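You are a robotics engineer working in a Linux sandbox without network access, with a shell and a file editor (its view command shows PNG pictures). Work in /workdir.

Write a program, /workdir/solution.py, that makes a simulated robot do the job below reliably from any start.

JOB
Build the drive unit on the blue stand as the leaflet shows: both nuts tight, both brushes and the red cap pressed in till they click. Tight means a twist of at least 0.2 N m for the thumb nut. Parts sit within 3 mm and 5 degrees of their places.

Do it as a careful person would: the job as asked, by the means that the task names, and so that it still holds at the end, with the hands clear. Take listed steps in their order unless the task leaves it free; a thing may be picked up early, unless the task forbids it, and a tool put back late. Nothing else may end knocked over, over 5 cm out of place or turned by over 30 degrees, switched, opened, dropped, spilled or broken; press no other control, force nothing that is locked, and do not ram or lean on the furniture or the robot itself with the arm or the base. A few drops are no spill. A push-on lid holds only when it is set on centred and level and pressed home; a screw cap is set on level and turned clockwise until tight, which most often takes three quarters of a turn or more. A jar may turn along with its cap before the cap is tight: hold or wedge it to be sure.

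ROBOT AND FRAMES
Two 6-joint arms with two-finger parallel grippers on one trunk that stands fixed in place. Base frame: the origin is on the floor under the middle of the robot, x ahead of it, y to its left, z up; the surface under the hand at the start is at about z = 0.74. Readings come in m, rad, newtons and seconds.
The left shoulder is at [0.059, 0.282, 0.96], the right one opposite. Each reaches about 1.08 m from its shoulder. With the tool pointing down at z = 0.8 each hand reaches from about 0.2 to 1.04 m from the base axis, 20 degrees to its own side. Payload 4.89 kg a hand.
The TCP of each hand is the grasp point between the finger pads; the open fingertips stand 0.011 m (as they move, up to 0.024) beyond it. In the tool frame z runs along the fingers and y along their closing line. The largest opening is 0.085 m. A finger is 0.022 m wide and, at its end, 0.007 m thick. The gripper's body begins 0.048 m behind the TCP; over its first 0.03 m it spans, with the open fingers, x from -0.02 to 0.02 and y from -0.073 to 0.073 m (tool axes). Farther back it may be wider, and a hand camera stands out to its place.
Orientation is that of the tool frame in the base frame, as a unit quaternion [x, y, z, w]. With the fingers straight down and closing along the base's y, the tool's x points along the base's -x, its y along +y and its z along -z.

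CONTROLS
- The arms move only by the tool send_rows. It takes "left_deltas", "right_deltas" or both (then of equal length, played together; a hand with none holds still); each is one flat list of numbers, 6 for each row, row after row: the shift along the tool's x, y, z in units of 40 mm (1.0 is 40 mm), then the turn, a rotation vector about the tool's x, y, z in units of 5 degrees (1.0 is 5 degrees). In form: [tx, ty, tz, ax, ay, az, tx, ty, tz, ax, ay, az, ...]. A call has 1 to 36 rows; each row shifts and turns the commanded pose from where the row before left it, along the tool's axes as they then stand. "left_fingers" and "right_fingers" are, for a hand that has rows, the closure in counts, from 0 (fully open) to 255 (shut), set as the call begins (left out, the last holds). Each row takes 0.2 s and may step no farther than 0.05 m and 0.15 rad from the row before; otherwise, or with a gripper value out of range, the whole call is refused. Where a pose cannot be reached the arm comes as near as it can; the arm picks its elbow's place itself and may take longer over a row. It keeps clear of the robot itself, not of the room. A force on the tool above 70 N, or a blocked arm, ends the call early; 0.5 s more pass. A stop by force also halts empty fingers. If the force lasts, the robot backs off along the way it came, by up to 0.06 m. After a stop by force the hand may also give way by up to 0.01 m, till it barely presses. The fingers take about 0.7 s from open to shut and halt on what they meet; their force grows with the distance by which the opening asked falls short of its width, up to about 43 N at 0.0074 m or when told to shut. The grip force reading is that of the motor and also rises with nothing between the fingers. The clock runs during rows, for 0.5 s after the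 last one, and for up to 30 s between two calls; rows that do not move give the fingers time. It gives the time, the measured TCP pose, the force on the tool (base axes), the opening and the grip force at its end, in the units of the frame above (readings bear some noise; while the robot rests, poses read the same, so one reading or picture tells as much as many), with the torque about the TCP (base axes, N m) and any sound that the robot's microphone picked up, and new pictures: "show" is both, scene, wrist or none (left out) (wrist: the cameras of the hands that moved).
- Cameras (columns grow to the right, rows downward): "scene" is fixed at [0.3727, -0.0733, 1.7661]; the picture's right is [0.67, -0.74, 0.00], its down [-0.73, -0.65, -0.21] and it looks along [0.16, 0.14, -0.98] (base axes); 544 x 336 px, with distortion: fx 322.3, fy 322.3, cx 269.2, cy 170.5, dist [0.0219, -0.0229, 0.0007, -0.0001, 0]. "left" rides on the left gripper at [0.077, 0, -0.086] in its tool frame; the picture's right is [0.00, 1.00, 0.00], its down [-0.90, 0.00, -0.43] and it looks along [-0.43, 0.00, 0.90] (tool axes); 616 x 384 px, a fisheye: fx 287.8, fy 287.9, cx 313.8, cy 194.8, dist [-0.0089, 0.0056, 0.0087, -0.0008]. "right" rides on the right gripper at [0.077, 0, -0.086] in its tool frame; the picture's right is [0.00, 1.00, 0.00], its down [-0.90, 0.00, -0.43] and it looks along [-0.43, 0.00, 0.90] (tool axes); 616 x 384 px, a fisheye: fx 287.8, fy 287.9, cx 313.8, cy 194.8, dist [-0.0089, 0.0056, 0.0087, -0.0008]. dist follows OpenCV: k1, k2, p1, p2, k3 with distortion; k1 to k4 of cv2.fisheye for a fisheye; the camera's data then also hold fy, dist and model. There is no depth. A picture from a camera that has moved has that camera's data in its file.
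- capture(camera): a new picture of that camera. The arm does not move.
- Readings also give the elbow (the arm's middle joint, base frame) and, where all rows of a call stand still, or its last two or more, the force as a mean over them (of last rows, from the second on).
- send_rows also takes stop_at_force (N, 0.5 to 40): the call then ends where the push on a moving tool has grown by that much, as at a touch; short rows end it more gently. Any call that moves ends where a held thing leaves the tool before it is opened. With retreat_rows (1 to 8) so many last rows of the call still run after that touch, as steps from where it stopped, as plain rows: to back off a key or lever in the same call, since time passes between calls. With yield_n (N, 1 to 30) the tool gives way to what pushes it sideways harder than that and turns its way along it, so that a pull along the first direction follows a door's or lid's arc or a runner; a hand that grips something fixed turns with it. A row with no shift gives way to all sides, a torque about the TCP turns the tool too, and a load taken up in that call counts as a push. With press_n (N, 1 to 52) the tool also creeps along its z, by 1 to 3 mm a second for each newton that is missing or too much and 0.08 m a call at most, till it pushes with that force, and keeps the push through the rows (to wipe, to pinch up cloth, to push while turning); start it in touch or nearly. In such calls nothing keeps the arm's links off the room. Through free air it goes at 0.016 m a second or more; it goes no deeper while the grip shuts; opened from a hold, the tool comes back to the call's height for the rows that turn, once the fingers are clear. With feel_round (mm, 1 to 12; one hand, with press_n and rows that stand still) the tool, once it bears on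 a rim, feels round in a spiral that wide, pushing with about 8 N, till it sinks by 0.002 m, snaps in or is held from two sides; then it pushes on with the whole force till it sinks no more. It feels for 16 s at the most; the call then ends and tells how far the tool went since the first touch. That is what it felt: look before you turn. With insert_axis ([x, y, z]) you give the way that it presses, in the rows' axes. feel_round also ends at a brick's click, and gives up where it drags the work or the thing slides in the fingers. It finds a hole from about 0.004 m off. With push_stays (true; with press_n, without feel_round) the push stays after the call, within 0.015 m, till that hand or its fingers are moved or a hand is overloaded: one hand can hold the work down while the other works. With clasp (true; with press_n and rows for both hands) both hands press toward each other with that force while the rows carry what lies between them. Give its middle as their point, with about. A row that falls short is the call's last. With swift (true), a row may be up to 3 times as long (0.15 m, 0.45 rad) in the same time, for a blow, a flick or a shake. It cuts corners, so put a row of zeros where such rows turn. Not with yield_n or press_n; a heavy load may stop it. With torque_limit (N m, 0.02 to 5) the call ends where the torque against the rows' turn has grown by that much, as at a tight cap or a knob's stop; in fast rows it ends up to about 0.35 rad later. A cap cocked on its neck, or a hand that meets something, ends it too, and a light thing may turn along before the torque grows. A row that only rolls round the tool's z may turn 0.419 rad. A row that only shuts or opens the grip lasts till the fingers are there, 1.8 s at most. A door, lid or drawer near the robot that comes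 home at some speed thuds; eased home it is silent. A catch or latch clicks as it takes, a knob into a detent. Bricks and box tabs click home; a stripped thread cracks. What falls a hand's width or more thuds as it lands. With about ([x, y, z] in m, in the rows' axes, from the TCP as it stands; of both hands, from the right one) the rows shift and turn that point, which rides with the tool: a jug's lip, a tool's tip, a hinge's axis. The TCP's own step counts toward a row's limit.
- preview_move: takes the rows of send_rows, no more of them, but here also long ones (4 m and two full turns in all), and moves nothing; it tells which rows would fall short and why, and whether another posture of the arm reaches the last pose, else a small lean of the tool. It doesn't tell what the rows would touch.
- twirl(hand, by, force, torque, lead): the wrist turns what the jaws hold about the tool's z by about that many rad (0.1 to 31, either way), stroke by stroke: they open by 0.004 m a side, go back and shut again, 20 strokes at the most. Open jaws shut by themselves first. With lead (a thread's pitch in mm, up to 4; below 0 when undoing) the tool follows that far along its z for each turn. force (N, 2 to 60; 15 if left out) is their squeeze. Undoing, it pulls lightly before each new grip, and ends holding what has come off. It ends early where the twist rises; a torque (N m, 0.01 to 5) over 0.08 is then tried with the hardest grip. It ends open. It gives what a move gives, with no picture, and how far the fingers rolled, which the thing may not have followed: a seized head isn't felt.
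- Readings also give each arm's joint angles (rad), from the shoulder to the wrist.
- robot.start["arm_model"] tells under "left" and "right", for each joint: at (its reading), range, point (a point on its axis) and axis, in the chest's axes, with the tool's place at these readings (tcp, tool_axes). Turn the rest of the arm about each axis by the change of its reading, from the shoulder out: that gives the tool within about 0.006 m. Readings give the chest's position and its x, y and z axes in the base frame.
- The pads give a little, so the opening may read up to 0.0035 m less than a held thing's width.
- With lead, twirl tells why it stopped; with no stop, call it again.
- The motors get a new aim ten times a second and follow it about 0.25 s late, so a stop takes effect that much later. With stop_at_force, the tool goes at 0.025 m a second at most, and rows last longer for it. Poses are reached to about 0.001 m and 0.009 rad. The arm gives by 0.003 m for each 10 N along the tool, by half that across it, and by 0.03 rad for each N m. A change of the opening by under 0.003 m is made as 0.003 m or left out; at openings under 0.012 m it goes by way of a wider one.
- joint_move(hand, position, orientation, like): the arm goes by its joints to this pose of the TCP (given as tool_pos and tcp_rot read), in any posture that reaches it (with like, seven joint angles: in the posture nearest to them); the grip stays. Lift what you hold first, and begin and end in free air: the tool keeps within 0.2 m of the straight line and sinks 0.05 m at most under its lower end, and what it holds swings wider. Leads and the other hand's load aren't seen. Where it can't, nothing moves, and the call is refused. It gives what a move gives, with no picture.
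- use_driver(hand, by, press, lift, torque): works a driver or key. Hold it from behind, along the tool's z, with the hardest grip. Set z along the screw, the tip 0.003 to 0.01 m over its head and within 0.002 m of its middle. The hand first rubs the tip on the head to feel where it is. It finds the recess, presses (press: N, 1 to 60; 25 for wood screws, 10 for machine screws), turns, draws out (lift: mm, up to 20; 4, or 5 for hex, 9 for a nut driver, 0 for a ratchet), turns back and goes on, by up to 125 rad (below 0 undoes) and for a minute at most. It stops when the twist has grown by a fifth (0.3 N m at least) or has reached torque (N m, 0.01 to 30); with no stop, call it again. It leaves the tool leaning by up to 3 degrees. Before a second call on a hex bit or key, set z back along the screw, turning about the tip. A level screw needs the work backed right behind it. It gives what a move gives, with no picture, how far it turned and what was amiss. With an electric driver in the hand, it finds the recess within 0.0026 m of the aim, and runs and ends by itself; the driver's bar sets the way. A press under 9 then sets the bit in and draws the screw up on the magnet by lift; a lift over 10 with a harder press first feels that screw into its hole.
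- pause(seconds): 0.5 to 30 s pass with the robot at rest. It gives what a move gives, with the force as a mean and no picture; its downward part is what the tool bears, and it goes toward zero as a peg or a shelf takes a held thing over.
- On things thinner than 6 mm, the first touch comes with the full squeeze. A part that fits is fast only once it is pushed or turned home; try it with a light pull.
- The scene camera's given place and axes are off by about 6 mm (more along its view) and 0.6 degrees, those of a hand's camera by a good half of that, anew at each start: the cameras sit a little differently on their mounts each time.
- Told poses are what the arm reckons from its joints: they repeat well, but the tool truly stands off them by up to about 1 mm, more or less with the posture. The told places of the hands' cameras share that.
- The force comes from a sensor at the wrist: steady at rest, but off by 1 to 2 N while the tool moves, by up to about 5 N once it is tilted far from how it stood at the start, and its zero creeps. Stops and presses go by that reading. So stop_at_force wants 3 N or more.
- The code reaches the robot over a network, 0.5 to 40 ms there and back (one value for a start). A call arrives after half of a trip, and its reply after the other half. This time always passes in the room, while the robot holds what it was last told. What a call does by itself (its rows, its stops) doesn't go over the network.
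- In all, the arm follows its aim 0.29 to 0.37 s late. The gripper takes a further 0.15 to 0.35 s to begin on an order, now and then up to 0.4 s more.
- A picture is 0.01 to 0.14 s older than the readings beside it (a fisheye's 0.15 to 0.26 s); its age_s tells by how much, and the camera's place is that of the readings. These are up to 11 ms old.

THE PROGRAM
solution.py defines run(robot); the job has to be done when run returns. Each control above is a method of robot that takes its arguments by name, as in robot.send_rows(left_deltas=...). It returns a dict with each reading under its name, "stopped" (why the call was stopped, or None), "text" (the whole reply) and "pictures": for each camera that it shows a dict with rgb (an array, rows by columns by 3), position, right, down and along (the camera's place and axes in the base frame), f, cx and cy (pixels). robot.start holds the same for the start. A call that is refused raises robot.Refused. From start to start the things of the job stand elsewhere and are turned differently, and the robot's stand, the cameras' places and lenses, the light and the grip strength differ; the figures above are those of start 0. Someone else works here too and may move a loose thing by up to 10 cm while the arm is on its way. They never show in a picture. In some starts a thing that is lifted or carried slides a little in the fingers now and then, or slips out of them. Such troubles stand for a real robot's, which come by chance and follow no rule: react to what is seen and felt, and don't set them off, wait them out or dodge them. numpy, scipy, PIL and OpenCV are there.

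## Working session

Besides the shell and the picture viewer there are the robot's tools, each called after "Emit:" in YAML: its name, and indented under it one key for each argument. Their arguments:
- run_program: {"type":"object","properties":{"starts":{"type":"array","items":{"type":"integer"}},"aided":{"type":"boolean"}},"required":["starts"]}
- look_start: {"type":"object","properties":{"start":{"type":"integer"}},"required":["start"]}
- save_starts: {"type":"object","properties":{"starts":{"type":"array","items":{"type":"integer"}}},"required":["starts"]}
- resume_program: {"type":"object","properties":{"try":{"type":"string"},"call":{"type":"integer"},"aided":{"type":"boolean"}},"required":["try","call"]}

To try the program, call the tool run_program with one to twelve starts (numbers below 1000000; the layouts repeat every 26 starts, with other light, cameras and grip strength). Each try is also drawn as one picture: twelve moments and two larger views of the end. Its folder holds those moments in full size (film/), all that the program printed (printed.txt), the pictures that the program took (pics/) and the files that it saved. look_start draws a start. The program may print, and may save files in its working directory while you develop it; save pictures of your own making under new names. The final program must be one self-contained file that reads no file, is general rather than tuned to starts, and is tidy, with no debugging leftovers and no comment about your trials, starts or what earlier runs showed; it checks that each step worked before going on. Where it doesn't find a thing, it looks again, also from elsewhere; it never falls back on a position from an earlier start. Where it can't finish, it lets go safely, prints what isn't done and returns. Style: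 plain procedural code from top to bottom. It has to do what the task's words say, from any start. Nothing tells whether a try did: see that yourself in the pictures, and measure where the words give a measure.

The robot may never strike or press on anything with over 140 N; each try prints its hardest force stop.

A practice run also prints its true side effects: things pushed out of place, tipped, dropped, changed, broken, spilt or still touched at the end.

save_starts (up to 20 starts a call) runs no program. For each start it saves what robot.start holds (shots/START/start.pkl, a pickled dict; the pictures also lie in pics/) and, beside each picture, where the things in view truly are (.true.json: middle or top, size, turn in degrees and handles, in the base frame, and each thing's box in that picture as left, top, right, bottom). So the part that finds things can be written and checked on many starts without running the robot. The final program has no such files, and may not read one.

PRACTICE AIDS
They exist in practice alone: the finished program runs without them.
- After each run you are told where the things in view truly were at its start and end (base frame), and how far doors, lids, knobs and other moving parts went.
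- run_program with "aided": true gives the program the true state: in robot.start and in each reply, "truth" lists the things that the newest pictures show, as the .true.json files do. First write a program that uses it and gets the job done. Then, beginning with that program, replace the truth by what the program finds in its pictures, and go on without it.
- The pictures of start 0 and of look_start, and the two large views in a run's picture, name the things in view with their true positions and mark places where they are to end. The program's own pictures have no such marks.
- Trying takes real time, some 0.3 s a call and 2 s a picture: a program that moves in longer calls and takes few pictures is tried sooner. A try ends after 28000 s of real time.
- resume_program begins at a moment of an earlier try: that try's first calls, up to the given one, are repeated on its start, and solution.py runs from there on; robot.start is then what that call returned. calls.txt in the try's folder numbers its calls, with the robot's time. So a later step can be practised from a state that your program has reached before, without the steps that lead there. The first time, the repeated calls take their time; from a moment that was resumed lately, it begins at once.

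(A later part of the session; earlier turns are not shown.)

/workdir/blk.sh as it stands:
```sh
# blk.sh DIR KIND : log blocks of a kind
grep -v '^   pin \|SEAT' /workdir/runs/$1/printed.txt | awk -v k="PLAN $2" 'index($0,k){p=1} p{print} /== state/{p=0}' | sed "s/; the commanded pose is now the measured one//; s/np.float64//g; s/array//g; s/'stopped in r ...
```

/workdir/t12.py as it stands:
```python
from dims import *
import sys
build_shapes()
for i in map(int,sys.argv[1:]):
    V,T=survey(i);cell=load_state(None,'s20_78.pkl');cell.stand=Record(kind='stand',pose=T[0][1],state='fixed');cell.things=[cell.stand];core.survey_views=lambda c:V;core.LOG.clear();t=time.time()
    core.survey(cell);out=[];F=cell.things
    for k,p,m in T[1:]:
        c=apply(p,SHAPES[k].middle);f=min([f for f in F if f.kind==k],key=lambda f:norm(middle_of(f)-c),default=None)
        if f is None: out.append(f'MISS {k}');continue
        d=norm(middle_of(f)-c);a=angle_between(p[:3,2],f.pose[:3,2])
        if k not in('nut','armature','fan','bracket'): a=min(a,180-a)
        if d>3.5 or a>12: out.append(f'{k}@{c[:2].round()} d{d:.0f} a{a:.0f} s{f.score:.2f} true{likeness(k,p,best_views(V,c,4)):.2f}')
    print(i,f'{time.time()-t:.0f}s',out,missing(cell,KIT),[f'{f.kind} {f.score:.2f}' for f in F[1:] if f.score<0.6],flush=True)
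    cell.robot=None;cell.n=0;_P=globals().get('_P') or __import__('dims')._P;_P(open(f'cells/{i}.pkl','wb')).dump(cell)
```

Emit:
run_program:
  starts: [45,27,30,44]
  aided: true

```text
start 45: the program ran to its end; ended at 1644 s after 895 calls; force stops 0; side effects: none; picture: runs/028_start45/film.png
truly, at the start (base frame, m): end shield middle [0.733, 0.189, 0.803], turned 100.0 degrees; field stack middle [0.731, 0.328, 0.763], turned 68.0 degrees; motor armature middle [0.734, -0.151, 0.763], turned 169.0 degrees; brush bracket middle [0.722, -0.051, 0.763], turned -118.0 degrees; ball bearing middle [0.594, -0.073, 0.759], turned -89.0 degrees; short sleeve middle [0.761, 0.083, 0.753], turned -107.0 degrees; long sleeve middle [0.494, 0.02, 0.757], turned -38.0 degrees; thick washer middle [0.493, 0.345, 0.758], turned -105.0 degrees; ball bearing middle [0.596, -0.127, 0.759], turned -89.0 degrees; short sleeve middle [0.64, 0.291, 0.753], turned -17.0 degrees; long sleeve middle [0.521, 0.415, 0.757], turned -119.0 degrees; thick washer middle [0.479, 0.292, 0.758], turned -105.0 degrees; shaft collar middle [0.423, -0.28, 0.747], turned 168.0 degrees; cooling fan middle [0.418, 0.0, 0.746], turned -13.0 degrees; belt pulley middle [0.474, 0.078, 0.749], turned -137.0 degrees; thumb nut middle [0.582, 0.085, 0.753], turned 26.0 degrees
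truly, at the end (base frame, m): end shield middle [0.615, 0.05, 0.843], turned 90.0 degrees; field stack middle [0.615, 0.05, 0.83], turned 90.0 degrees; motor armature middle [0.728, -0.167, 0.761], turned 166.0 degrees; brush bracket middle [0.691, -0.024, 0.756], turned -147.0 degrees; ball bearing middle [0.594, -0.073, 0.759], turned -89.0 degrees; short sleeve middle [0.655, 0.05, 0.801], turned -107.0 degrees; long sleeve middle [0.627, 0.047, 0.814], turned -22.0 degrees; thick washer middle [0.493, 0.345, 0.758], turned -105.0 degrees; ball bearing middle [0.616, 0.05, 0.792], turned -86.0 degrees; short sleeve middle [0.577, 0.049, 0.801], turned -16.0 degrees; long sleeve middle [0.654, 0.05, 0.862], turned -119.0 degrees; thick washer middle [0.479, 0.292, 0.758], turned -105.0 degrees; shaft collar middle [0.423, -0.28, 0.747], turned 168.0 degrees; cooling fan middle [0.418, 0.0, 0.746], turned -13.0 degrees; belt pulley middle [0.474, 0.078, 0.749], turned -137.0 degrees; thumb nut middle [0.615, 0.22, 0.747], turned 27.0 degrees
ve left -75 12.90 [2.26 0.51 4.12] True
   closely [1.23 3.04 0.  ] 0.44 0.38 #42
   search long sleeve []
   truth long sleeve [(array([627.,  47., 814.]), 0)]
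Setback: no long sleeve could be taken up
== state 524: long sleeve  1737s cpu207 clock993
   PLAN long sleeve left -75 12.90 [2.26 0.51 4.12] True
   closely [-0.35  2.26  0.  ] 0.46 0.38 #43
   search long sleeve []
   truth long sleeve [(array([627.,  47., 814.]), 0)]
Setback: no long sleeve could be taken up
== state 590: long sleeve  1926s cpu232 clock1108
   PLAN armature right -90 23.60 [3.76 0.18 2.67] True
   closely [ 0.04  0.08 -0.12] 0.69 0.68 #44
Setback: the fingers met something on their way to the armature
== state 603: armature  1961s cpu236 clock1133
   PLAN armature right -90 23.60 [3.76 0.19 2.67] True
   closely [-0.04 -0.    0.16] 0.67 0.67 #45
Setback: the fingers met something on their way to the armature
== state 615: armature  1989s cpu240 clock1152
   PLAN long sleeve left -75 12.90 [2.4  1.02 4.12] True
   closely [0.22 3.26 0.  ] 0.45 0.38 #46
   search long sleeve []
   truth long sleeve [(array([627.,  47., 814.]), 0)]
Setback: no long sleeve could be taken up
== state 682: long sleeve  2180s cpu267 clock1274
   PLAN long sleeve left -75 12.90 [2.26 0.51 4.12] True
   closely [-0.26  1.85  0.  ] 0.45 0.39 #47
   search long sleeve []
   truth long sleeve [(array([627.,  47., 814.]), 0)]
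Setback: no long sleeve could be taken up
== state 748: long sleeve  2353s cpu294 clock1391
   PLAN armature right -90 23.60 [3.76 0.19 2.67] True
   closely [ 0.01  0.01 -0.58] 0.66 0.69 #48
Setback: the fingers met something on their way to the armature
== state 761: armature  2384s cpu298 clock1417
   PLAN armature right -90 23.60 [3.76 0.18 2.67] True
   closely [0.14 0.07 0.57] 0.68 0.68 #49
Setback: the fingers met something on their way to the armature
== state 773: armature  2414s cpu302 clock1436
Setback: no long sleeve could be taken up
== state 827: long sleeve  2541s cpu316 clock1523
   PLAN long sleeve left -75 12.90 [2.4  3.55 4.12] True
   closely [1.87 1.85 0.  ] 0.47 0.42 #50
   search long sleeve []
   truth long sleeve [(array([627.,  47., 814.]), 0)]
Setback: no long sleeve could be taken up
== state 894: long sleeve  2715s cpu340 clock1641
STEP FAILED could not fit the armature
Not finished: could not fit the armature. Not fitted: ['armature', 'long sleeve', 'bracket', 'bearing', 'washer', 'washer', 'nut', 'nut', 'brush', 'brush', 'collar', 'fan', 'pulley', 'cap']

start 27: the program ran to its end; ended at 941 s after 487 calls; force stops 0; side effects: none; picture: runs/028_start27/film.png
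truly, at the start (base frame, m): end shield middle [0.729, 0.186, 0.803], turned -100.0 degrees; field stack middle [0.668, 0.34, 0.763], turned -84.0 degrees; motor armature middle [0.587, 0.135, 0.76], turned -66.0 degrees; brush bracket middle [0.707, 0.066, 0.756], turned -180.0 degrees; ball bearing middle [0.582, -0.074, 0.759], turned -90.0 degrees; short sleeve middle [0.687, 0.263, 0.753], turned 35.0 degrees; long sleeve middle [0.733, 0.252, 0.757], turned -148.0 degrees; thick washer middle [0.504, 0.335, 0.758], turned -89.0 degrees; ball bearing middle [0.582, -0.128, 0.759], turned -90.0 degrees; short sleeve middle [0.58, 0.204, 0.762], turned 165.0 degrees; long sleeve middle [0.507, 0.397, 0.757], turned -29.0 degrees; thick washer middle [0.505, 0.281, 0.758], turned -90.0 degrees; shaft collar middle [0.563, -0.281, 0.749], turned -179.0 degrees; cooling fan middle [0.497, 0.086, 0.746], turned -111.0 degrees; belt pulley middle [0.432, 0.006, 0.749], turned -145.0 degrees; thumb nut middle [0.429, 0.232, 0.747], turned 40.0 degrees
truly, at the end (base frame, m): end shield middle [0.634, 0.186, 0.759], turned 51.0 degrees; field stack middle [0.668, 0.34, 0.763], turned -84.0 degrees; motor armature middle [0.59, 0.137, 0.759], turned -68.0 degrees; brush bracket middle [0.707, 0.066, 0.756], turned -180.0 degrees; ball bearing middle [0.582, -0.074, 0.759], turned -90.0 degrees; short sleeve middle [0.687, 0.263, 0.753], turned 35.0 degrees; long sleeve middle [0.733, 0.252, 0.757], turned -148.0 degrees; thick washer middle [0.504, 0.335, 0.758], turned -89.0 degrees; ball bearing middle [0.582, -0.128, 0.759], turned -90.0 degrees; short sleeve middle [0.58, 0.204, 0.762], turned 165.0 degrees; long sleeve middle [0.507, 0.397, 0.757], turned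 -29.0 degrees; thick washer middle [0.505, 0.281, 0.758], turned -89.0 degrees; shaft collar middle [0.563, -0.281, 0.749], turned -179.0 degrees; cooling fan middle [0.497, 0.086, 0.746], turned -111.0 degrees; belt pulley middle [0.432, 0.006, 0.749], turned -145.0 degrees; thumb nut middle [0.429, 0.232, 0.747], turned 40.0 degrees
   PLAN shield left 0 5.70 [0.65 0.12 0.15] True
   closely [ 0.81 -0.38 -0.  ] 0.78 0.74 #0
   grasp  F[ 0.6 -0.3  0.1] Tz0.01 o5.6 
CHAOS drop shield [-39.   0. 175.]
Setback: the left arm was stopped: the held thing left the tool (chaos)
   account [615.18  49.7  860.29] True False 0.04
   search shield []
   truth shield [(array([634., 186., 759.]), 99)]
== state 109: shield  497s cpu98 clock226
Setback: no shield could be taken up
== state 162: shield  675s cpu140 clock326
Setback: no shield could be taken up
== state 216: shield  855s cpu181 clock428
Setback: no shield could be taken up
== state 270: shield  1028s cpu221 clock530
Setback: no shield could be taken up
== state 324: shield  1201s cpu259 clock632
Setback: no shield could be taken up
== state 378: shield  1371s cpu297 clock734
Setback: no shield could be taken up
== state 432: shield  1569s cpu337 clock836
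Setback: no shield could be taken up
== state 486: shield  1753s cpu378 clock938
STEP FAILED could not fit the shield
Not finished: could not fit the shield. Not fitted: ['shield', 'bearing', 'short sleeve', 'short sleeve', 'field', 'armature', 'long sleeve', 'long sleeve', 'bracket', 'bearing', 'washer', 'washer', 'nut', 'nut', 'brush', 'brush', 'collar', 'fan', 'pulley', 'cap']

start 30: the program ran to its end; ended at 1819 s after 978 calls; force stops 0; side effects: none; picture: runs/028_start30/film.png
truly, at the start (base frame, m): end shield middle [0.747, 0.171, 0.803], turned 116.0 degrees; field stack middle [0.689, 0.278, 0.763], turned -76.0 degrees; motor armature middle [0.721, -0.16, 0.76], turned 84.0 degrees; brush bracket middle [0.678, -0.026, 0.756], turned -13.0 degrees; ball bearing middle [0.582, -0.074, 0.759], turned -90.0 degrees; short sleeve middle [0.713, 0.091, 0.753], turned 0.0 degrees; long sleeve middle [0.517, 0.108, 0.757], turned 156.0 degrees; thick washer middle [0.448, 0.323, 0.758], turned -84.0 degrees; ball bearing middle [0.582, -0.128, 0.759], turned -90.0 degrees; short sleeve middle [0.63, 0.132, 0.746], turned -180.0 degrees; long sleeve middle [0.756, 0.345, 0.757], turned 137.0 degrees; thick washer middle [0.455, 0.269, 0.758], turned -84.0 degrees; shaft collar middle [0.423, -0.238, 0.747], turned 131.0 degrees; cooling fan middle [0.485, 0.044, 0.746], turned -165.0 degrees; belt pulley middle [0.447, -0.048, 0.749], turned 14.0 degrees; thumb nut middle [0.762, 0.06, 0.747], turned 31.0 degrees
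truly, at the end (base frame, m): end shield middle [0.615, 0.05, 0.843], turned 90.0 degrees; field stack middle [0.615, 0.05, 0.83], turned -90.0 degrees; motor armature middle [0.615, 0.05, 0.85], turned 33.0 degrees; brush bracket middle [0.616, 0.05, 0.878], turned -89.0 degrees; ball bearing middle [0.615, 0.05, 0.792], turned -87.0 degrees; short sleeve middle [0.576, 0.05, 0.801], turned 0.0 degrees; long sleeve middle [0.655, 0.05, 0.862], turned -178.0 degrees; thick washer middle [0.655, 0.05, 0.889], turned -78.0 degrees; ball bearing middle [0.616, 0.05, 0.892], turned -97.0 degrees; short sleeve middle [0.655, 0.051, 0.801], turned -9.0 degrees; long sleeve middle [0.577, 0.05, 0.862], turned 17.0 degrees; thick washer middle [0.577, 0.05, 0.889], turned -60.0 degrees; shaft collar middle [0.616, 0.05, 0.904], turned 125.0 degrees; cooling fan middle [0.616, 0.05, 0.918], turned -149.0 degrees; belt pulley middle [0.616, 0.05, 0.933], turned 13.0 degrees; thumb nut middle [0.576, 0.05, 0.904], turned 32.0 degrees
-0.03  0.14  0.  ] [0. 0. 0.] -1 0.57 0.57 #155
   pin shaft's end [0.09 0.19] 0.81 #156
   before [ 1.21  0.06 58.2 ]
   advanced [0.76 0.36 0.8 ] 0.00 F[-0.6 -0.6  0.3] Tz0.02 o17.5 ['stopped in row 16  FORCE']
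   pin shaft's end [-0.11  0.64] 0.77 #157
== state 881: collar (array([ 0.75, -0.3 ,  0.3 ]), 0) 3449s cpu287 clock1636
   PLAN fan left 0 56 [1.18 0.02 0.  ] True
   closely [ 0.18  0.38 -0.  ] 0.79 0.77 #158
   grasp  F[-0.4 -0.2  0.4] Tz0.01 o55.6 
CHAOS drop fan [-65.  -2. 224.]
Setback: the left arm was stopped: the held thing left the tool (chaos)
   account [550.34  48.09 948.9 ] False False 0
   search fan [(array([521.,  50., 746.]), np.float64(0.72), 0)]
   truth fan [(array([521.,  49., 746.]), 0)]
== state 910: fan  3525s cpu294 clock1690
   PLAN fan left -15 56 [2.04 0.51 0.51] True
   closely [ 0.2  0.5 -0. ] 0.74 0.73 #159
   grasp  F[-0.2 -0.2  0. ] Tz0.01 o55.6 
   inhand [-0.07  0.73  0.41] [-0.3  -1.19  0.33] -11 0.68 0.68 #160
   before [ 0.11  0.85 42.97]
   advanced [ 0.11 -0.15  0.37] 0.00 F[-0.8  0.   0.8] Tz0.03 o55.6 ['stopped in row 15  FORCE']
   pin shaft's end [-0.24  0.52] 0.81 #161
== state 928: fan (array([-0.25, -0.3 ,  0.7 ]), 0) 3588s cpu298 clock1722
   PLAN pulley right 0 40 [1.29 0.   0.  ] True
   closely [-0.34  0.33 -0.  ] 0.76 0.72 #162
   grasp  F[-0.1 -1.  -0.6] Tz0.01 o39.6 
   inhand [-0.06  0.46  0.  ] [ 0. -0. -0.] -1 0.60 0.60 #163
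   before [ 0.22 -0.07 31.6 ]
   advanced [0.42 0.13 0.5 ] 0.00 F[-0.1 -1.1  0.3] Tz0.01 o39.6 ['stopped in row 13  FORCE']
   pin shaft's end [0.2  0.23] 0.67 #164
== state 947: pulley (array([-0.25, -0.3 ,  0.7 ]), 0) 3649s cpu302 clock1758
   PLAN cap right -30 17 [2.32 1.65 2.52] True
   closely [0.08 0.48 0.  ] 0.78 0.53 #165
   grasp  F[-1.5  0.5  1.3] Tz0.06 o16.8 
   inhand [-0.16  0.39 -0.78] [-0.24  0.91  0.09] -10 0.78 0.63 #166
   pin shaft's end [ 0.34 -0.12] 0.64 #167
   before [ 1.11 -0.31 11.73]
   advanced [ 0.81 -0.21  1.33] 0.00 F[-1.2  0.7  2.5] Tz0.04 o16.8 ['stopped in row 8 ( FORCE']
== state 967: cap  3722s cpu311 clock1798
   press -0.43 [ 0.27 -0.13  0.87] F[-0.5 -1.2  3.5] Tz0.02 o0.0 
   press -1.93 [0.37 0.07 0.77] F[-0.2 -1.1  5.2] Tz0.01 o0.0 
   press -3.43 [0.57 0.27 0.67] F[-0.5 -1.5  7.1] Tz0.01 o0.0 
   press -4.93 [ 0.87  0.17 -0.33] F[-0.8 -1.   8.7] Tz0.01 o0.0 ['heard: snap']
   press -6.43 [ 0.77 -0.23 -0.33] F[-1.1 -0.9 11. ] Tz0.01 o0.0 
   press -7.93 [ 1.17  0.27 -0.43] F[-1.5 -1.2 15.1] Tz0.02 o0.0 
The drive unit is built.

start 44: the program ran to its end; ended at 2007 s after 1134 calls; force stops 0; side effects: none; picture: runs/028_start44/film.png
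truly, at the start (base frame, m): end shield middle [0.644, 0.018, 0.803], turned 102.0 degrees; field stack middle [0.701, 0.148, 0.763], turned -105.0 degrees; motor armature middle [0.671, -0.067, 0.76], turned 148.0 degrees; brush bracket middle [0.662, -0.216, 0.767], turned -92.0 degrees; ball bearing middle [0.535, -0.221, 0.759], turned -91.0 degrees; short sleeve middle [0.744, -0.086, 0.746], turned 60.0 degrees; long sleeve middle [0.665, -0.154, 0.757], turned -49.0 degrees; thick washer middle [0.457, 0.125, 0.758], turned -109.0 degrees; ball bearing middle [0.534, -0.275, 0.759], turned -91.0 degrees; short sleeve middle [0.721, -0.184, 0.747], turned -97.0 degrees; long sleeve middle [0.617, 0.099, 0.757], turned 12.0 degrees; thick washer middle [0.439, 0.074, 0.758], turned -109.0 degrees; shaft collar middle [0.394, -0.187, 0.747], turned 109.0 degrees; cooling fan middle [0.399, -0.291, 0.746], turned -84.0 degrees; belt pulley middle [0.391, -0.37, 0.749], turned 56.0 degrees; thumb nut middle [0.43, -0.119, 0.747], turned 160.0 degrees
truly, at the end (base frame, m): end shield middle [0.565, -0.1, 0.843], turned 90.0 degrees; field stack middle [0.565, -0.1, 0.83], turned -90.0 degrees; motor armature middle [0.565, -0.099, 0.85], turned 78.0 degrees; brush bracket middle [0.565, -0.1, 0.878], turned -90.0 degrees; ball bearing middle [0.565, -0.1, 0.792], turned -97.0 degrees; short sleeve middle [0.604, -0.1, 0.801], turned -20.0 degrees; long sleeve middle [0.605, -0.1, 0.862], turned -48.0 degrees; thick washer middle [0.604, -0.1, 0.889], turned -109.0 degrees; ball bearing middle [0.565, -0.1, 0.892], turned -92.0 degrees; short sleeve middle [0.526, -0.1, 0.801], turned 173.0 degrees; long sleeve middle [0.526, -0.099, 0.862], turned 11.0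 degrees; thick washer middle [0.567, -0.032, 0.749], turned -84.0 degrees; shaft collar middle [0.565, -0.1, 0.904], turned 90.0 degrees; cooling fan middle [0.565, -0.099, 0.918], turned -90.0 degrees; belt pulley middle [0.565, -0.099, 0.933], turned 59.0 degrees; thumb nut middle [0.526, -0.099, 0.904], turned 32.0 degrees
fan [-131. -149.   91.]
Setback: the right arm was stopped: the held thing left the tool (chaos)
   account [ 433.48 -249.43  816.5 ] False False 0
   search fan [(array([ 400., -291.,  746.]), np.float64(0.74), 0)]
   truth fan [(array([ 400., -291.,  746.]), 0)]
== state 1043: fan  3151s cpu310 clock1860
   PLAN fan right 0 56 [1.18 0.01 0.  ] True
   closely [-0.54  0.5  -0.  ] 0.80 0.78 #100
   grasp  F[ 0.1 -0.1 -1. ] Tz0.02 o55.5 
   inhand [0.16 0.38 0.76] [-0.02 -2.04 -0.08] -10 0.73 0.68 #101
   before [-0.74  1.11 43.45]
   advanced [0.26 1.21 0.05] 0.00 F[-0.2 -0.2  0.6] Tz0.03 o55.5 ['stopped in row 14  FORCE']
   pin shaft's end [-0.65  0.69] 0.80 #102
== state 1061: fan (array([0.1 , 0.92, 0.69]), 0) 3216s cpu312 clock1890
   PLAN pulley right 0 40 [1.29 0.   0.  ] True
   closely [-0.18  0.51 -0.  ] 0.73 0.72 #103
   grasp  F[-3.4  0.7 11.1] Tz0.02 o39.3 
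CHAOS drop pulley [-143. -220.   88.]
Setback: the right arm was stopped: the held thing left the tool (chaos)
   account [ 421.94 -320.25  812.3 ] False False 0
   search pulley [(array([ 391., -370.,  749.]), np.float64(0.78), 0)]
   truth pulley [(array([ 391., -370.,  749.]), 0)]
== state 1087: pulley  3279s cpu318 clock1931
   PLAN pulley right 0 40 [1.29 0.   0.  ] True
   closely [-0.34  0.38 -0.  ] 0.73 0.71 #104
   grasp  F[ 0.2 -0.7 -1. ] Tz0.02 o39.6 
   inhand [0.03 0.27 0.07] [ 0.03 -0.51 -0.06] -10 0.58 0.58 #105
   before [-0.85  1.05 31.33]
   advanced [-0.15  1.15  0.33] 0.00 F[ 0.2 -0.6  0.1] Tz0.04 o39.6 ['stopped in row 12  FORCE']
   pin shaft's end [-0.51  0.91] 0.55 #106
== state 1105: pulley (array([0.1 , 0.92, 0.69]), 0) 3343s cpu321 clock1961
   PLAN cap right 0 17 [1.38 0.   1.5 ] True
   closely [0.   0.73 0.  ] 0.86 0.84 #107
   grasp  F[ 0.1 -0.5 -0.8] Tz0.03 o16.8 
   inhand [ 0.02  0.33 -0.56] [ 0.13 -1.9   0.18] -9 0.81 0.80 #108
   pin shaft's end [-0.79  0.86] 0.54 #109
   before [-0.83  1.44 11.49]
   advanced [-0.53  1.34  1.19] 0.00 F[ 0.2 -0.8  0.3] Tz0.04 o16.8 ['stopped in row 8 ( FORCE']
== state 1123: cap  3403s cpu323 clock1989
   press -0.74 [0.4  0.84 0.66] F[ 0.2 -0.2  3. ] Tz0.03 o0.0 
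   press -2.24 [0.6  0.94 0.56] F[-0.3 -0.4  5.3] Tz0.03 o0.0 
   press -3.74 [0.8  1.04 0.36] F[-0.1 -0.3  7.4] Tz0.03 o0.0 
   press -5.24 [ 0.8   0.74 -0.54] F[-0.6 -0.3  9.5] Tz0.05 o0.0 ['heard: snap']
   press -6.74 [ 0.7   0.34 -0.64] F[-0.3 -0.3 11.7] Tz0.04 o0.0 
   press -8.24 [ 0.8   1.04 -0.64] F[-0.4 -0.7 15.9] Tz0.04 o0.0 
The drive unit is built.
```

```bash
cd /workdir
cat /tmp/t12.txt | cut -c1-200; for s in 30 44 45; do echo "--- $s"; grep -E 'CHAOS|Setback|search|truth|FAILED|felt' runs/028_start$s/printed.txt | grep -v '(chaos)' | sed 's/; the commanded pose is now the measured one//; s/np.float64//g; s/array//g; s/  */ /g; s/[()]//g; s/\.,/,/g' | cut -c1-95 | awk '!/truth/ || last ~ /\[\]/ {print} {last=$0}' | uniq | head -52; done
```

```text
bash: line 151: setsid: command not found
--- 30
CHAOS drop shield [168. 138. 143.]
CHAOS drop field [ 73. 228. 49.]
CHAOS drop armature [ 133. -209. 169.]
 search armature [[ 773, -153, 764.], 0.72, 83]
 felt [-2.47 -0. 39.13] F[-2. -0.7 2.9] Tz0.07 o23.6 ['the right tool went since the first touc
Setback: the armature has turned in the fingers
CHAOS drop long sleeve [-98. 59. 142.]
 search long sleeve [[509, 109, 746.], 0.83, 90]
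 felt [-0.87 -0.64 -1.62] F[-1.7 -0.1 2.1] Tz0.15 o12.7 ['the left tool went since the first to
CHAOS drop long sleeve [ 75. 188. 119.]
 search long sleeve [[724, 302, 746.], 0.84, 90]
 felt [ 3.3 0.3 21.99] F[ 2.6 -0.3 -2.8] Tz0.05 o23.6 ['the left tool went since the first touc
Setback: the armature has turned in the fingers
 felt [ 1.72 1.34 22.37] F[ 1.4 -0.4 -2.9] Tz0.06 o23.6 ['the left tool went since the first to
Setback: the armature has turned in the fingers
CHAOS drop bracket [ 57. -83. 149.]
 search bracket [[648, -25, 756.], 0.76, 0]
CHAOS drop bearing [ -19. -108. 167.]
 search bearing [[589, -96, 754.], 0.8, 0]
CHAOS drop washer [-65. 113. 148.]
 search washer [[506, 205, 750.], 0.89, 0]
 felt [-0.23 1.12 3.2 ] F[-0.7 -0.3 1.2] Tz0.03 o17.5 ['the left tool went since the first touc
 felt [-0.98 -0.22 6.12] F[ 6.4 -0.8 6.8] Tz-0.03 o17.5 ['the left tool went since the first to
 felt [ 0.72 -5.16 9.74] F[0.8 4.6 8.6] Tz0.02 o17.5 ['the left tool went since the first touch
Setback: the washer would not go in
Setback: the left arm was stopped: stopped in row 4 left hand: the held thing left the tool
 search washer [[506, 204, 750.], 0.88, 0]
CHAOS drop collar [-105. -163. 146.]
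 search collar [[ 474, -165, 747.], 0.9, 0]
CHAOS drop fan [-65. -2. 224.]
 search fan [[521, 50, 746.], 0.72, 0]
--- 44
CHAOS drop shield [ 38. -0. 166.]
 felt [ 1.31 2.13 32.42] F[-1.6 -2.4 -1.7] Tz0.10 o12.9 ['the right tool went since the first t
CHAOS drop long sleeve [ 44. 90. 167.]
 search long sleeve [[610, 11, 758.], 0.8, 0]
CHAOS drop washer [-39. -1. 215.]
 search washer [[566, -34, 747.], 0.6, 2]
Setback: the fingers missed the washer
 search washer []
 truth washer [[ 604, -100, 889.], 0, [567, -32, 749.], 90]
Setback: no washer could be taken up
STEP FAILED could not fit the washer
CHAOS drop nut [ -9. -4. 248.]
 search nut [[ 447, -136, 747.], 0.85, 180]
CHAOS drop nut [-101. -21. 176.]
 search nut [[ 444, -121, 747.], 0.88, 0]
CHAOS drop brush [ -76. -109. 85.]
 search brush [[ 413, -200, 747.], 0.74, 90]
 search collar [[ 403, -127, 747.], 0.83, 0]
CHAOS drop brush [ -58. -106. 154.]
 search brush [[ 504, -178, 747.], 0.79, 90]
CHAOS drop fan [-131. -149. 91.]
 search fan [[ 400, -291, 746.], 0.74, 0]
CHAOS drop pulley [-143. -220. 88.]
 search pulley [[ 391, -370, 749.], 0.78, 0]
--- 45
 felt [ 0.42 -0.24 37.24] F[ 0.5 -0.5 0.6] Tz0.04 o12.7 ['the left tool went since the first to
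Setback: the fingers met something on their way to the armature
Setback: the armature met something on its way
CHAOS drop long sleeve [ 23. -3. 210.]
 search long sleeve []
 truth long sleeve [[627, 47, 814.], 0, [521, 415, 757.], 0]
 search long sleeve []
 truth long sleeve [[627, 47, 814.], 0]
Setback: no long sleeve could be taken up
 search long sleeve []
 truth long sleeve [[627, 47, 814.], 0]
Setback: no long sleeve could be taken up
Setback: the right arm was stopped: stopped in row 12 right hand: the held thing left the tool
 search armature [[ 727, -168, 760.], 0.7, 89]
Setback: the fingers met something on their way to the armature
 search long sleeve []
 truth long sleeve [[627, 47, 814.], 0]
Setback: no long sleeve could be taken up
 search long sleeve []
 truth long sleeve [[627, 47, 814.], 0]
Setback: no long sleeve could be taken up
Setback: the fingers met something on their way to the armature
 search long sleeve []
 truth long sleeve [[627, 47, 814.], 0]
Setback: no long sleeve could be taken up
 search long sleeve []
 truth long sleeve [[627, 47, 814.], 0]
Setback: no long sleeve could be taken up
Setback: the fingers met something on their way to the armature
Setback: no long sleeve could be taken up
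 search long sleeve []
 truth long sleeve [[627, 47, 814.], 0]
Setback: no long sleeve could be taken up
STEP FAILED could not fit the armature
```

```bash
cd /workdir && (nohup nice python3 t12.py $(seq 0 17) $(seq 19 25) > /tmp/t12.txt 2>&1 &) ; sleep 3; sh blk.sh 028_start30 armature 105 | grep -v 'truth\|account\|closely\|grasp'; echo; sh blk.sh 028_start30 washer 100 | sed -n '9,34p'
```

```text
 PLAN armature right -75 23.60 [3.85 1.82 2.15] True
CHAOS drop armature [ 133. -209. 169.]
Setback: the right arm was stopped: the held thing left the tool (chaos)
 search armature [(([ 773., -153., 764.]), (0.72), 83)]
== state 255: armature 940s cpu146 clock488
 PLAN armature right -75 23.60 [3.61 0.26 2.16] True
 inhand [-7.87 0. 10.73] [ 0.06 -42.52 0.28] -12 0.43 0.30 #27
 inhand [-7.81 -0. 11.12] [ 0.06 -42.87 0.29] -12 0.44 0.26 #28
 inhand [2.82 0.07 5.24] [ 0.13 -1.05 -0. ] -3 0.36 0.35 #29
 inhand [ 0.01 0.09 -0.01] [ 0.02 -0. -0.01] -1 0.39 0.39 #30
 inhand [ 0.01 -0.12 -0.01] [ 0.02 -0. -0.01] -1 0.38 0.38 #32
 before [ 0.04 0.39 53.07]
 advanced [ 0.04 0.55 47.37] 0.00 F[-1.2 0.5 -3. ] Tz0.05 o23.6 [F]
 inhand [2.69 0.34 5.27] [-0.23 -1.43 0.03] -3 0.42 0.41 #34
 advanced [-0.3 0.84 41.04] 0.00 F[-1.2 -0.7 -3. ] Tz0.09 o23.6 [F]
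 inhand [-0. 0.01 0. ] [ 0. -0. -0.] -1 0.48 0.48 #35
 advanced [-0.19 0.4 41.04] 0.00 F[-1.1 -0.2 -2.7] Tz0.08 o23.6 [F]
 felt [-2.47 -0. 39.13] F[-2. -0.7 2.9] Tz0.07 o23.6 [' [-0.0019, -0.0001, -0.0017]']
 inhand [ 0.98 -0.07 -1.81] [0. 4.65 0.41] -10 0.44 0.41 #36
Setback: the armature has turned in the fingers
 inhand [-3.26 -0.41 1.89] [ 0.55 -9.12 -0.46] -9 0.56 0.53 #37
 down [ 2.68 1.53 -3.29] F[ 3.9 -3.1 -7.3] Tz0.37 o23.6 
== state 298: armature 1148s cpu157 clock575
 PLAN armature left -75 23.60 [3.61 0.58 3.04] True
 PLAN armature left -75 23.60 [3.61 0.6 3.04] True
 inhand [-8.14 0.47 10.66] [ -0. -41.96 -0.02] -13 0.44 0.29 #51
 inhand [-8.14 0.47 10.66] [ -0. -41.96 -0.02] -13 0.44 0.29 #52
 inhand [-0.01 0.17 0. ] [-0.01 -0. 0. ] -1 0.33 0.33 #53
 inhand [2.61 0.1 5.87] [-0.06 -3.28 -0.04] -3 0.36 0.34 #55
 before [ 1.26 0.68 52.4 ]
 advanced [ 0.36 0.38 40.1 ] 0 F[-1.1 -0.3 -2.5] Tz0.07 o23.6 [F]
 inhand [ 0. -0.05 -0. ] [ 0. 0. -0.] -1 0.44 0.44 #57
 advanced [ 0.41 0.17 40.02] 0 F[-0.5 -0.3 -3. ] Tz0.06 o23.6 [F]
 felt [ 3.3 0.3 21.99] F[ 2.6 -0.3 -2.8] Tz0.05 o23.6 [' [0.0005, -0.0001, -0.0179]', 'stopped in row 3 (
 inhand [ 6.6 0.24 -5.62] [ 0.31 20.16 1.34] -6 0.32 0.29 #58
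Setback: the armature has turned in the fingers
 inhand [-7.84 -0.42 6.08] [ 0.42 -22.81 -0.67] -7 0.51 0.38 #59
 down [ 0.22 -0.52 -4.3 ] F[ 0.2 -2. -5.3] Tz-0.08 o23.6 
== state 437: armature 1640s cpu191 clock832
 PLAN armature left -75 23.60 [3.61 0.58 3.04] True
 PLAN armature left -75 23.60 [3.61 0.57 3.04] True
 inhand [-8.58 0.39 10.71] [ -0.01 -43.53 -0.01] -13 0.44 0.29 #62
 inhand [-8.58 0.39 10.71] [ -0.01 -43.53 -0.01] -13 0.44 0.29 #63
 inhand [1.46 0.21 5.9 ] [ 0.08 -5.82 -0.04] -3 0.34 0.33 #64
 inhand [-0.04 0.34 0.02] [-0.01 -0. 0. ] -1 0.38 0.38 #65
 inhand [2.26 0.36 5.58] [-0.67 -3.19 -0.28] -3 0.35 0.34 #67
 before [-0.04 0.33 53.49]
 advanced [-0.64 -0.15 40.68] 0 F[-0.6 -0.4 -3.1] Tz0.01 o23.6 [F]
 inhand [ 0.01 0.06 -0.01] [-0. 0. 0.] -1 0.44 0.44 #69
 advanced [-0.52 -0.29 40.77] 0 F[-0.4 -0.3 -2.1] Tz0.06 o23.6 [F]
 felt [ 1.72 1.34 22.37] F[ 1.4 -0.4 -2.9] Tz0.06 o23.6 [' [0.0007, 0.0, -0.0184]', 'stopped in row 3 (le
 inhand [ 5.26 -0.05 -4.55] [ 0.15 16.69 0.75] -6 0.35 0.34 #71
Setback: the armature has turned in the fingers
 inhand [-6.05 -0.57 4.48] [ 0.59 -19.21 -0.77] -7 0.49 0.41 #72
 down [ 0.14 0.3 -3.55] F[ 0.5 -2.5 -5.2] Tz-0.08 o23.6 
== state 481: armature 1829s cpu208 clock919
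 PLAN armature left -75 23.60 [3.61 0.58 3.04] True
 PLAN armature left -75 23.60 [3.61 0.6 3.04] True
 inhand [0.1 0.54 0.03] [-0.06 -0.01 0.22] -1 0.72 0.72 #75
 inhand [-0.01 0.16 0.05] [-0.01 -0.01 0.03] -1 0.46 0.46 #76
 inhand [0.32 0.04 0.04] [-0.04 0.27 -0.05] -12 0.41 0.40 #77
 before [-0.16 1.11 52.95]
 advanced [-0.06 1.01 -0.95] 0.00 F[-1.6 -1. -4.2] Tz0.21 o23.6 [F]
== state 507: armature (([-0.25, -0.3 , 0.25]), 0) 1929s cpu220 clock971

== state 627: washer 2264s cpu253 clock1191
 PLAN washer left 0 18 [1. 0.5 0.7] True
 closely [-0.13 0.86 0. ] 0.87 0.78 #93
 grasp F[ 0. -0.7 0.6] Tz0.04 o17.5 
 inhand [0.01 0.25 0. ] [ 0. -0. 0.] -1 0.67 0.67 #94
 before [-0.48 -0.58 20.01]
 advanced [ 0.03 0.22 17.11] 3.12 F[-1.1 -0.5 -0.3] Tz-0.03 o17.5 [F]
 inhand [0.19 0.28 0. ] [0.02 0.56 0.01] -9 0.46 0.46 #97
 advanced [ 0.53 0.85 18.1 ] 3.12 F[-0.2 -0.5 0.4] Tz-0.01 o17.5 [F]
 felt [-0.23 1.12 3.2 ] F[-0.7 -0.3 1.2] Tz0.03 o17.5 [' [-0.0002, 0.0006, -0.0142]', 'stopped in ro
 inhand [-0.02 0.03 -2.97] [-0. 0.2 0. ] -5 0.08 0.02 #101
 advanced [0.29 0.62 6.36] 3.12 F[-0.7 -0.2 0.6] Tz0.00 o17.5 [F]
 inhand [ 0.32 -0. 0.02] [ 0. -5.02 0.01] -11 0.04 -0.02 #104
 advanced [0.14 0.43 6.44] 3.12 F[-0.9 0.2 0.6] Tz0.00 o17.5 [F]
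 felt [-0.98 -0.22 6.12] F[ 6.4 -0.8 6.8] Tz-0.03 o17.5 [' [-0.0017, -0.0005, 0.0]']
 inhand [ 0. 0.04 -0.06] [ 0. -0.1 0.03] -12 0.44 0.44 #107
 advanced [-0.81 0.09 6.31] 3.12 F[ 0.4 -0.1 1.1] Tz-0.01 o17.5 [F]
 inhand [-1.18 -0.07 -0.01] [-0.04 17.74 0.1 ] -6 0.42 0.41 #111
 advanced [-0.16 0.22 8.79] 3.12 F[ 0.2 -0.1 0.9] Tz0.04 o17.5 [F]
 advanced [-0.05 0.62 8.82] 3.12 F[-0.1 -0.4 1.4] Tz0.04 o17.5 [F]
 felt [ 0.72 -5.16 9.74] F[0.8 4.6 8.6] Tz0.02 o17.5 [' [0.0009, -0.0059, 0.0011]']
 inhand [ 0. 0.01 -0. ] [0. 0. 0.] -1 0.06 0.06 #115
 advanced [-0.11 -0.12 8.76] 3.12 F[0.3 0.1 0.9] Tz0.01 o17.5 [F]
 inhand [0.75 0. 2.92] [-0. -0.45 0.01] -4 0.22 0.19 #117
Setback: the washer would not go in
== state 676: washer 2797s cpu259 clock1295
```

```bash
cd /workdir && sh blk.sh 028_start45 armature 105 | grep -v 'truth\|account' | head -26; pgrep -af t12.py | head -2
```

```text
 PLAN armature right -75 23.60 [3.61 6.44 2.15] True
 closely [-0.45 -0.16 -0.21] 0.71 0.71 #24
Setback: the fingers met something on their way to the armature
== state 211: armature 811s cpu103 clock425
 PLAN armature right -75 23.60 [3.61 4.27 2.16] True
 closely [-0.02 -0.18 -0.27] 0.69 0.69 #25
 grasp F[-0.5 -2.1 -0.5] Tz-0.03 o24.0 
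 inhand [-17.62 0.34 13.94] [ -0.05 -75.82 -0.16] -6 0.46 0.31 #26
 inhand [-17.62 0.34 13.94] [ -0.05 -75.82 -0.16] -6 0.46 0.31 #27
 inhand [-0.01 0.16 -0. ] [0. 0. 0.] -1 0.47 0.47 #28
Setback: the armature met something on its way
== state 238: armature 906s cpu110 clock480
 PLAN armature right -90 23.60 [3.76 3.32 2.69] True
 closely [3.44 1.4 0.44] 0.61 0.67 #39
 PLAN armature right -90 23.60 [3.76 6.31 2.69] True
 closely [-1.26 0.8 1.48] 0.73 0.72 #40
 grasp F[ 0. 0.1 -0.2] Tz-0.01 o23.5 
Setback: the right arm was stopped: stopped in row 12 (right hand): the held thing left the tool
 search armature [(([ 727., -168., 760.]), (0.7), 89)]
== state 445: armature 1493s cpu178 clock852
 PLAN armature right -90 23.60 [3.76 0.16 2.67] True
 closely [-0.08 -0.04 0.06] 0.69 0.69 #41
Setback: the fingers met something on their way to the armature
== state 457: armature 1525s cpu182 clock873
 PLAN armature right -90 23.60 [3.76 0.18 2.67] True
 closely [ 0.04 0.08 -0.12] 0.69 0.68 #44
```

```bash
cd /workdir; ls; wc -l src/*; cat /tmp/t12.txt | tail -60; nproc
```

```text
__pycache__
all11.sh
blk.sh
body.py
body_parts.py
build.sh
cache.pkl
cam.py
cells
chaos.py
cols.npy
core.py
dev.py
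dims.py
e.py
ed.py
exlib.py
full.py
harness.py
mk.sh
pics
rep.sh
runs
s20_78.pkl
shots
solution.py
src
start0
t1.py
t10.py
t11.py
t12.py
t13.py
t14.py
t15.py
t16.py
t2.py
t3.py
t4.py
t5.py
t5b.py
t6.py
t7.py
t8.py
t9.py
tools_view.py
truth.py
view
vv.py
    97 src/10_basics.py
   142 src/20_shapes.py
    70 src/25_parts.py
    83 src/30_camera.py
    50 src/35_colours.py
   131 src/40_fit.py
   243 src/45_find.py
   148 src/60_arms.py
   117 src/65_clear.py
   125 src/70_survey.py
   141 src/75_grasp.py
   124 src/78_seats.py
   164 src/80_pick.py
   270 src/85_fit.py
   120 src/87_fasten.py
    71 src/90_run.py
  2096 total
0 48s [] [] []
1 42s [] [] []
2 38s [] [] []
3 41s [] [] ['cradle 0.56']
2
```

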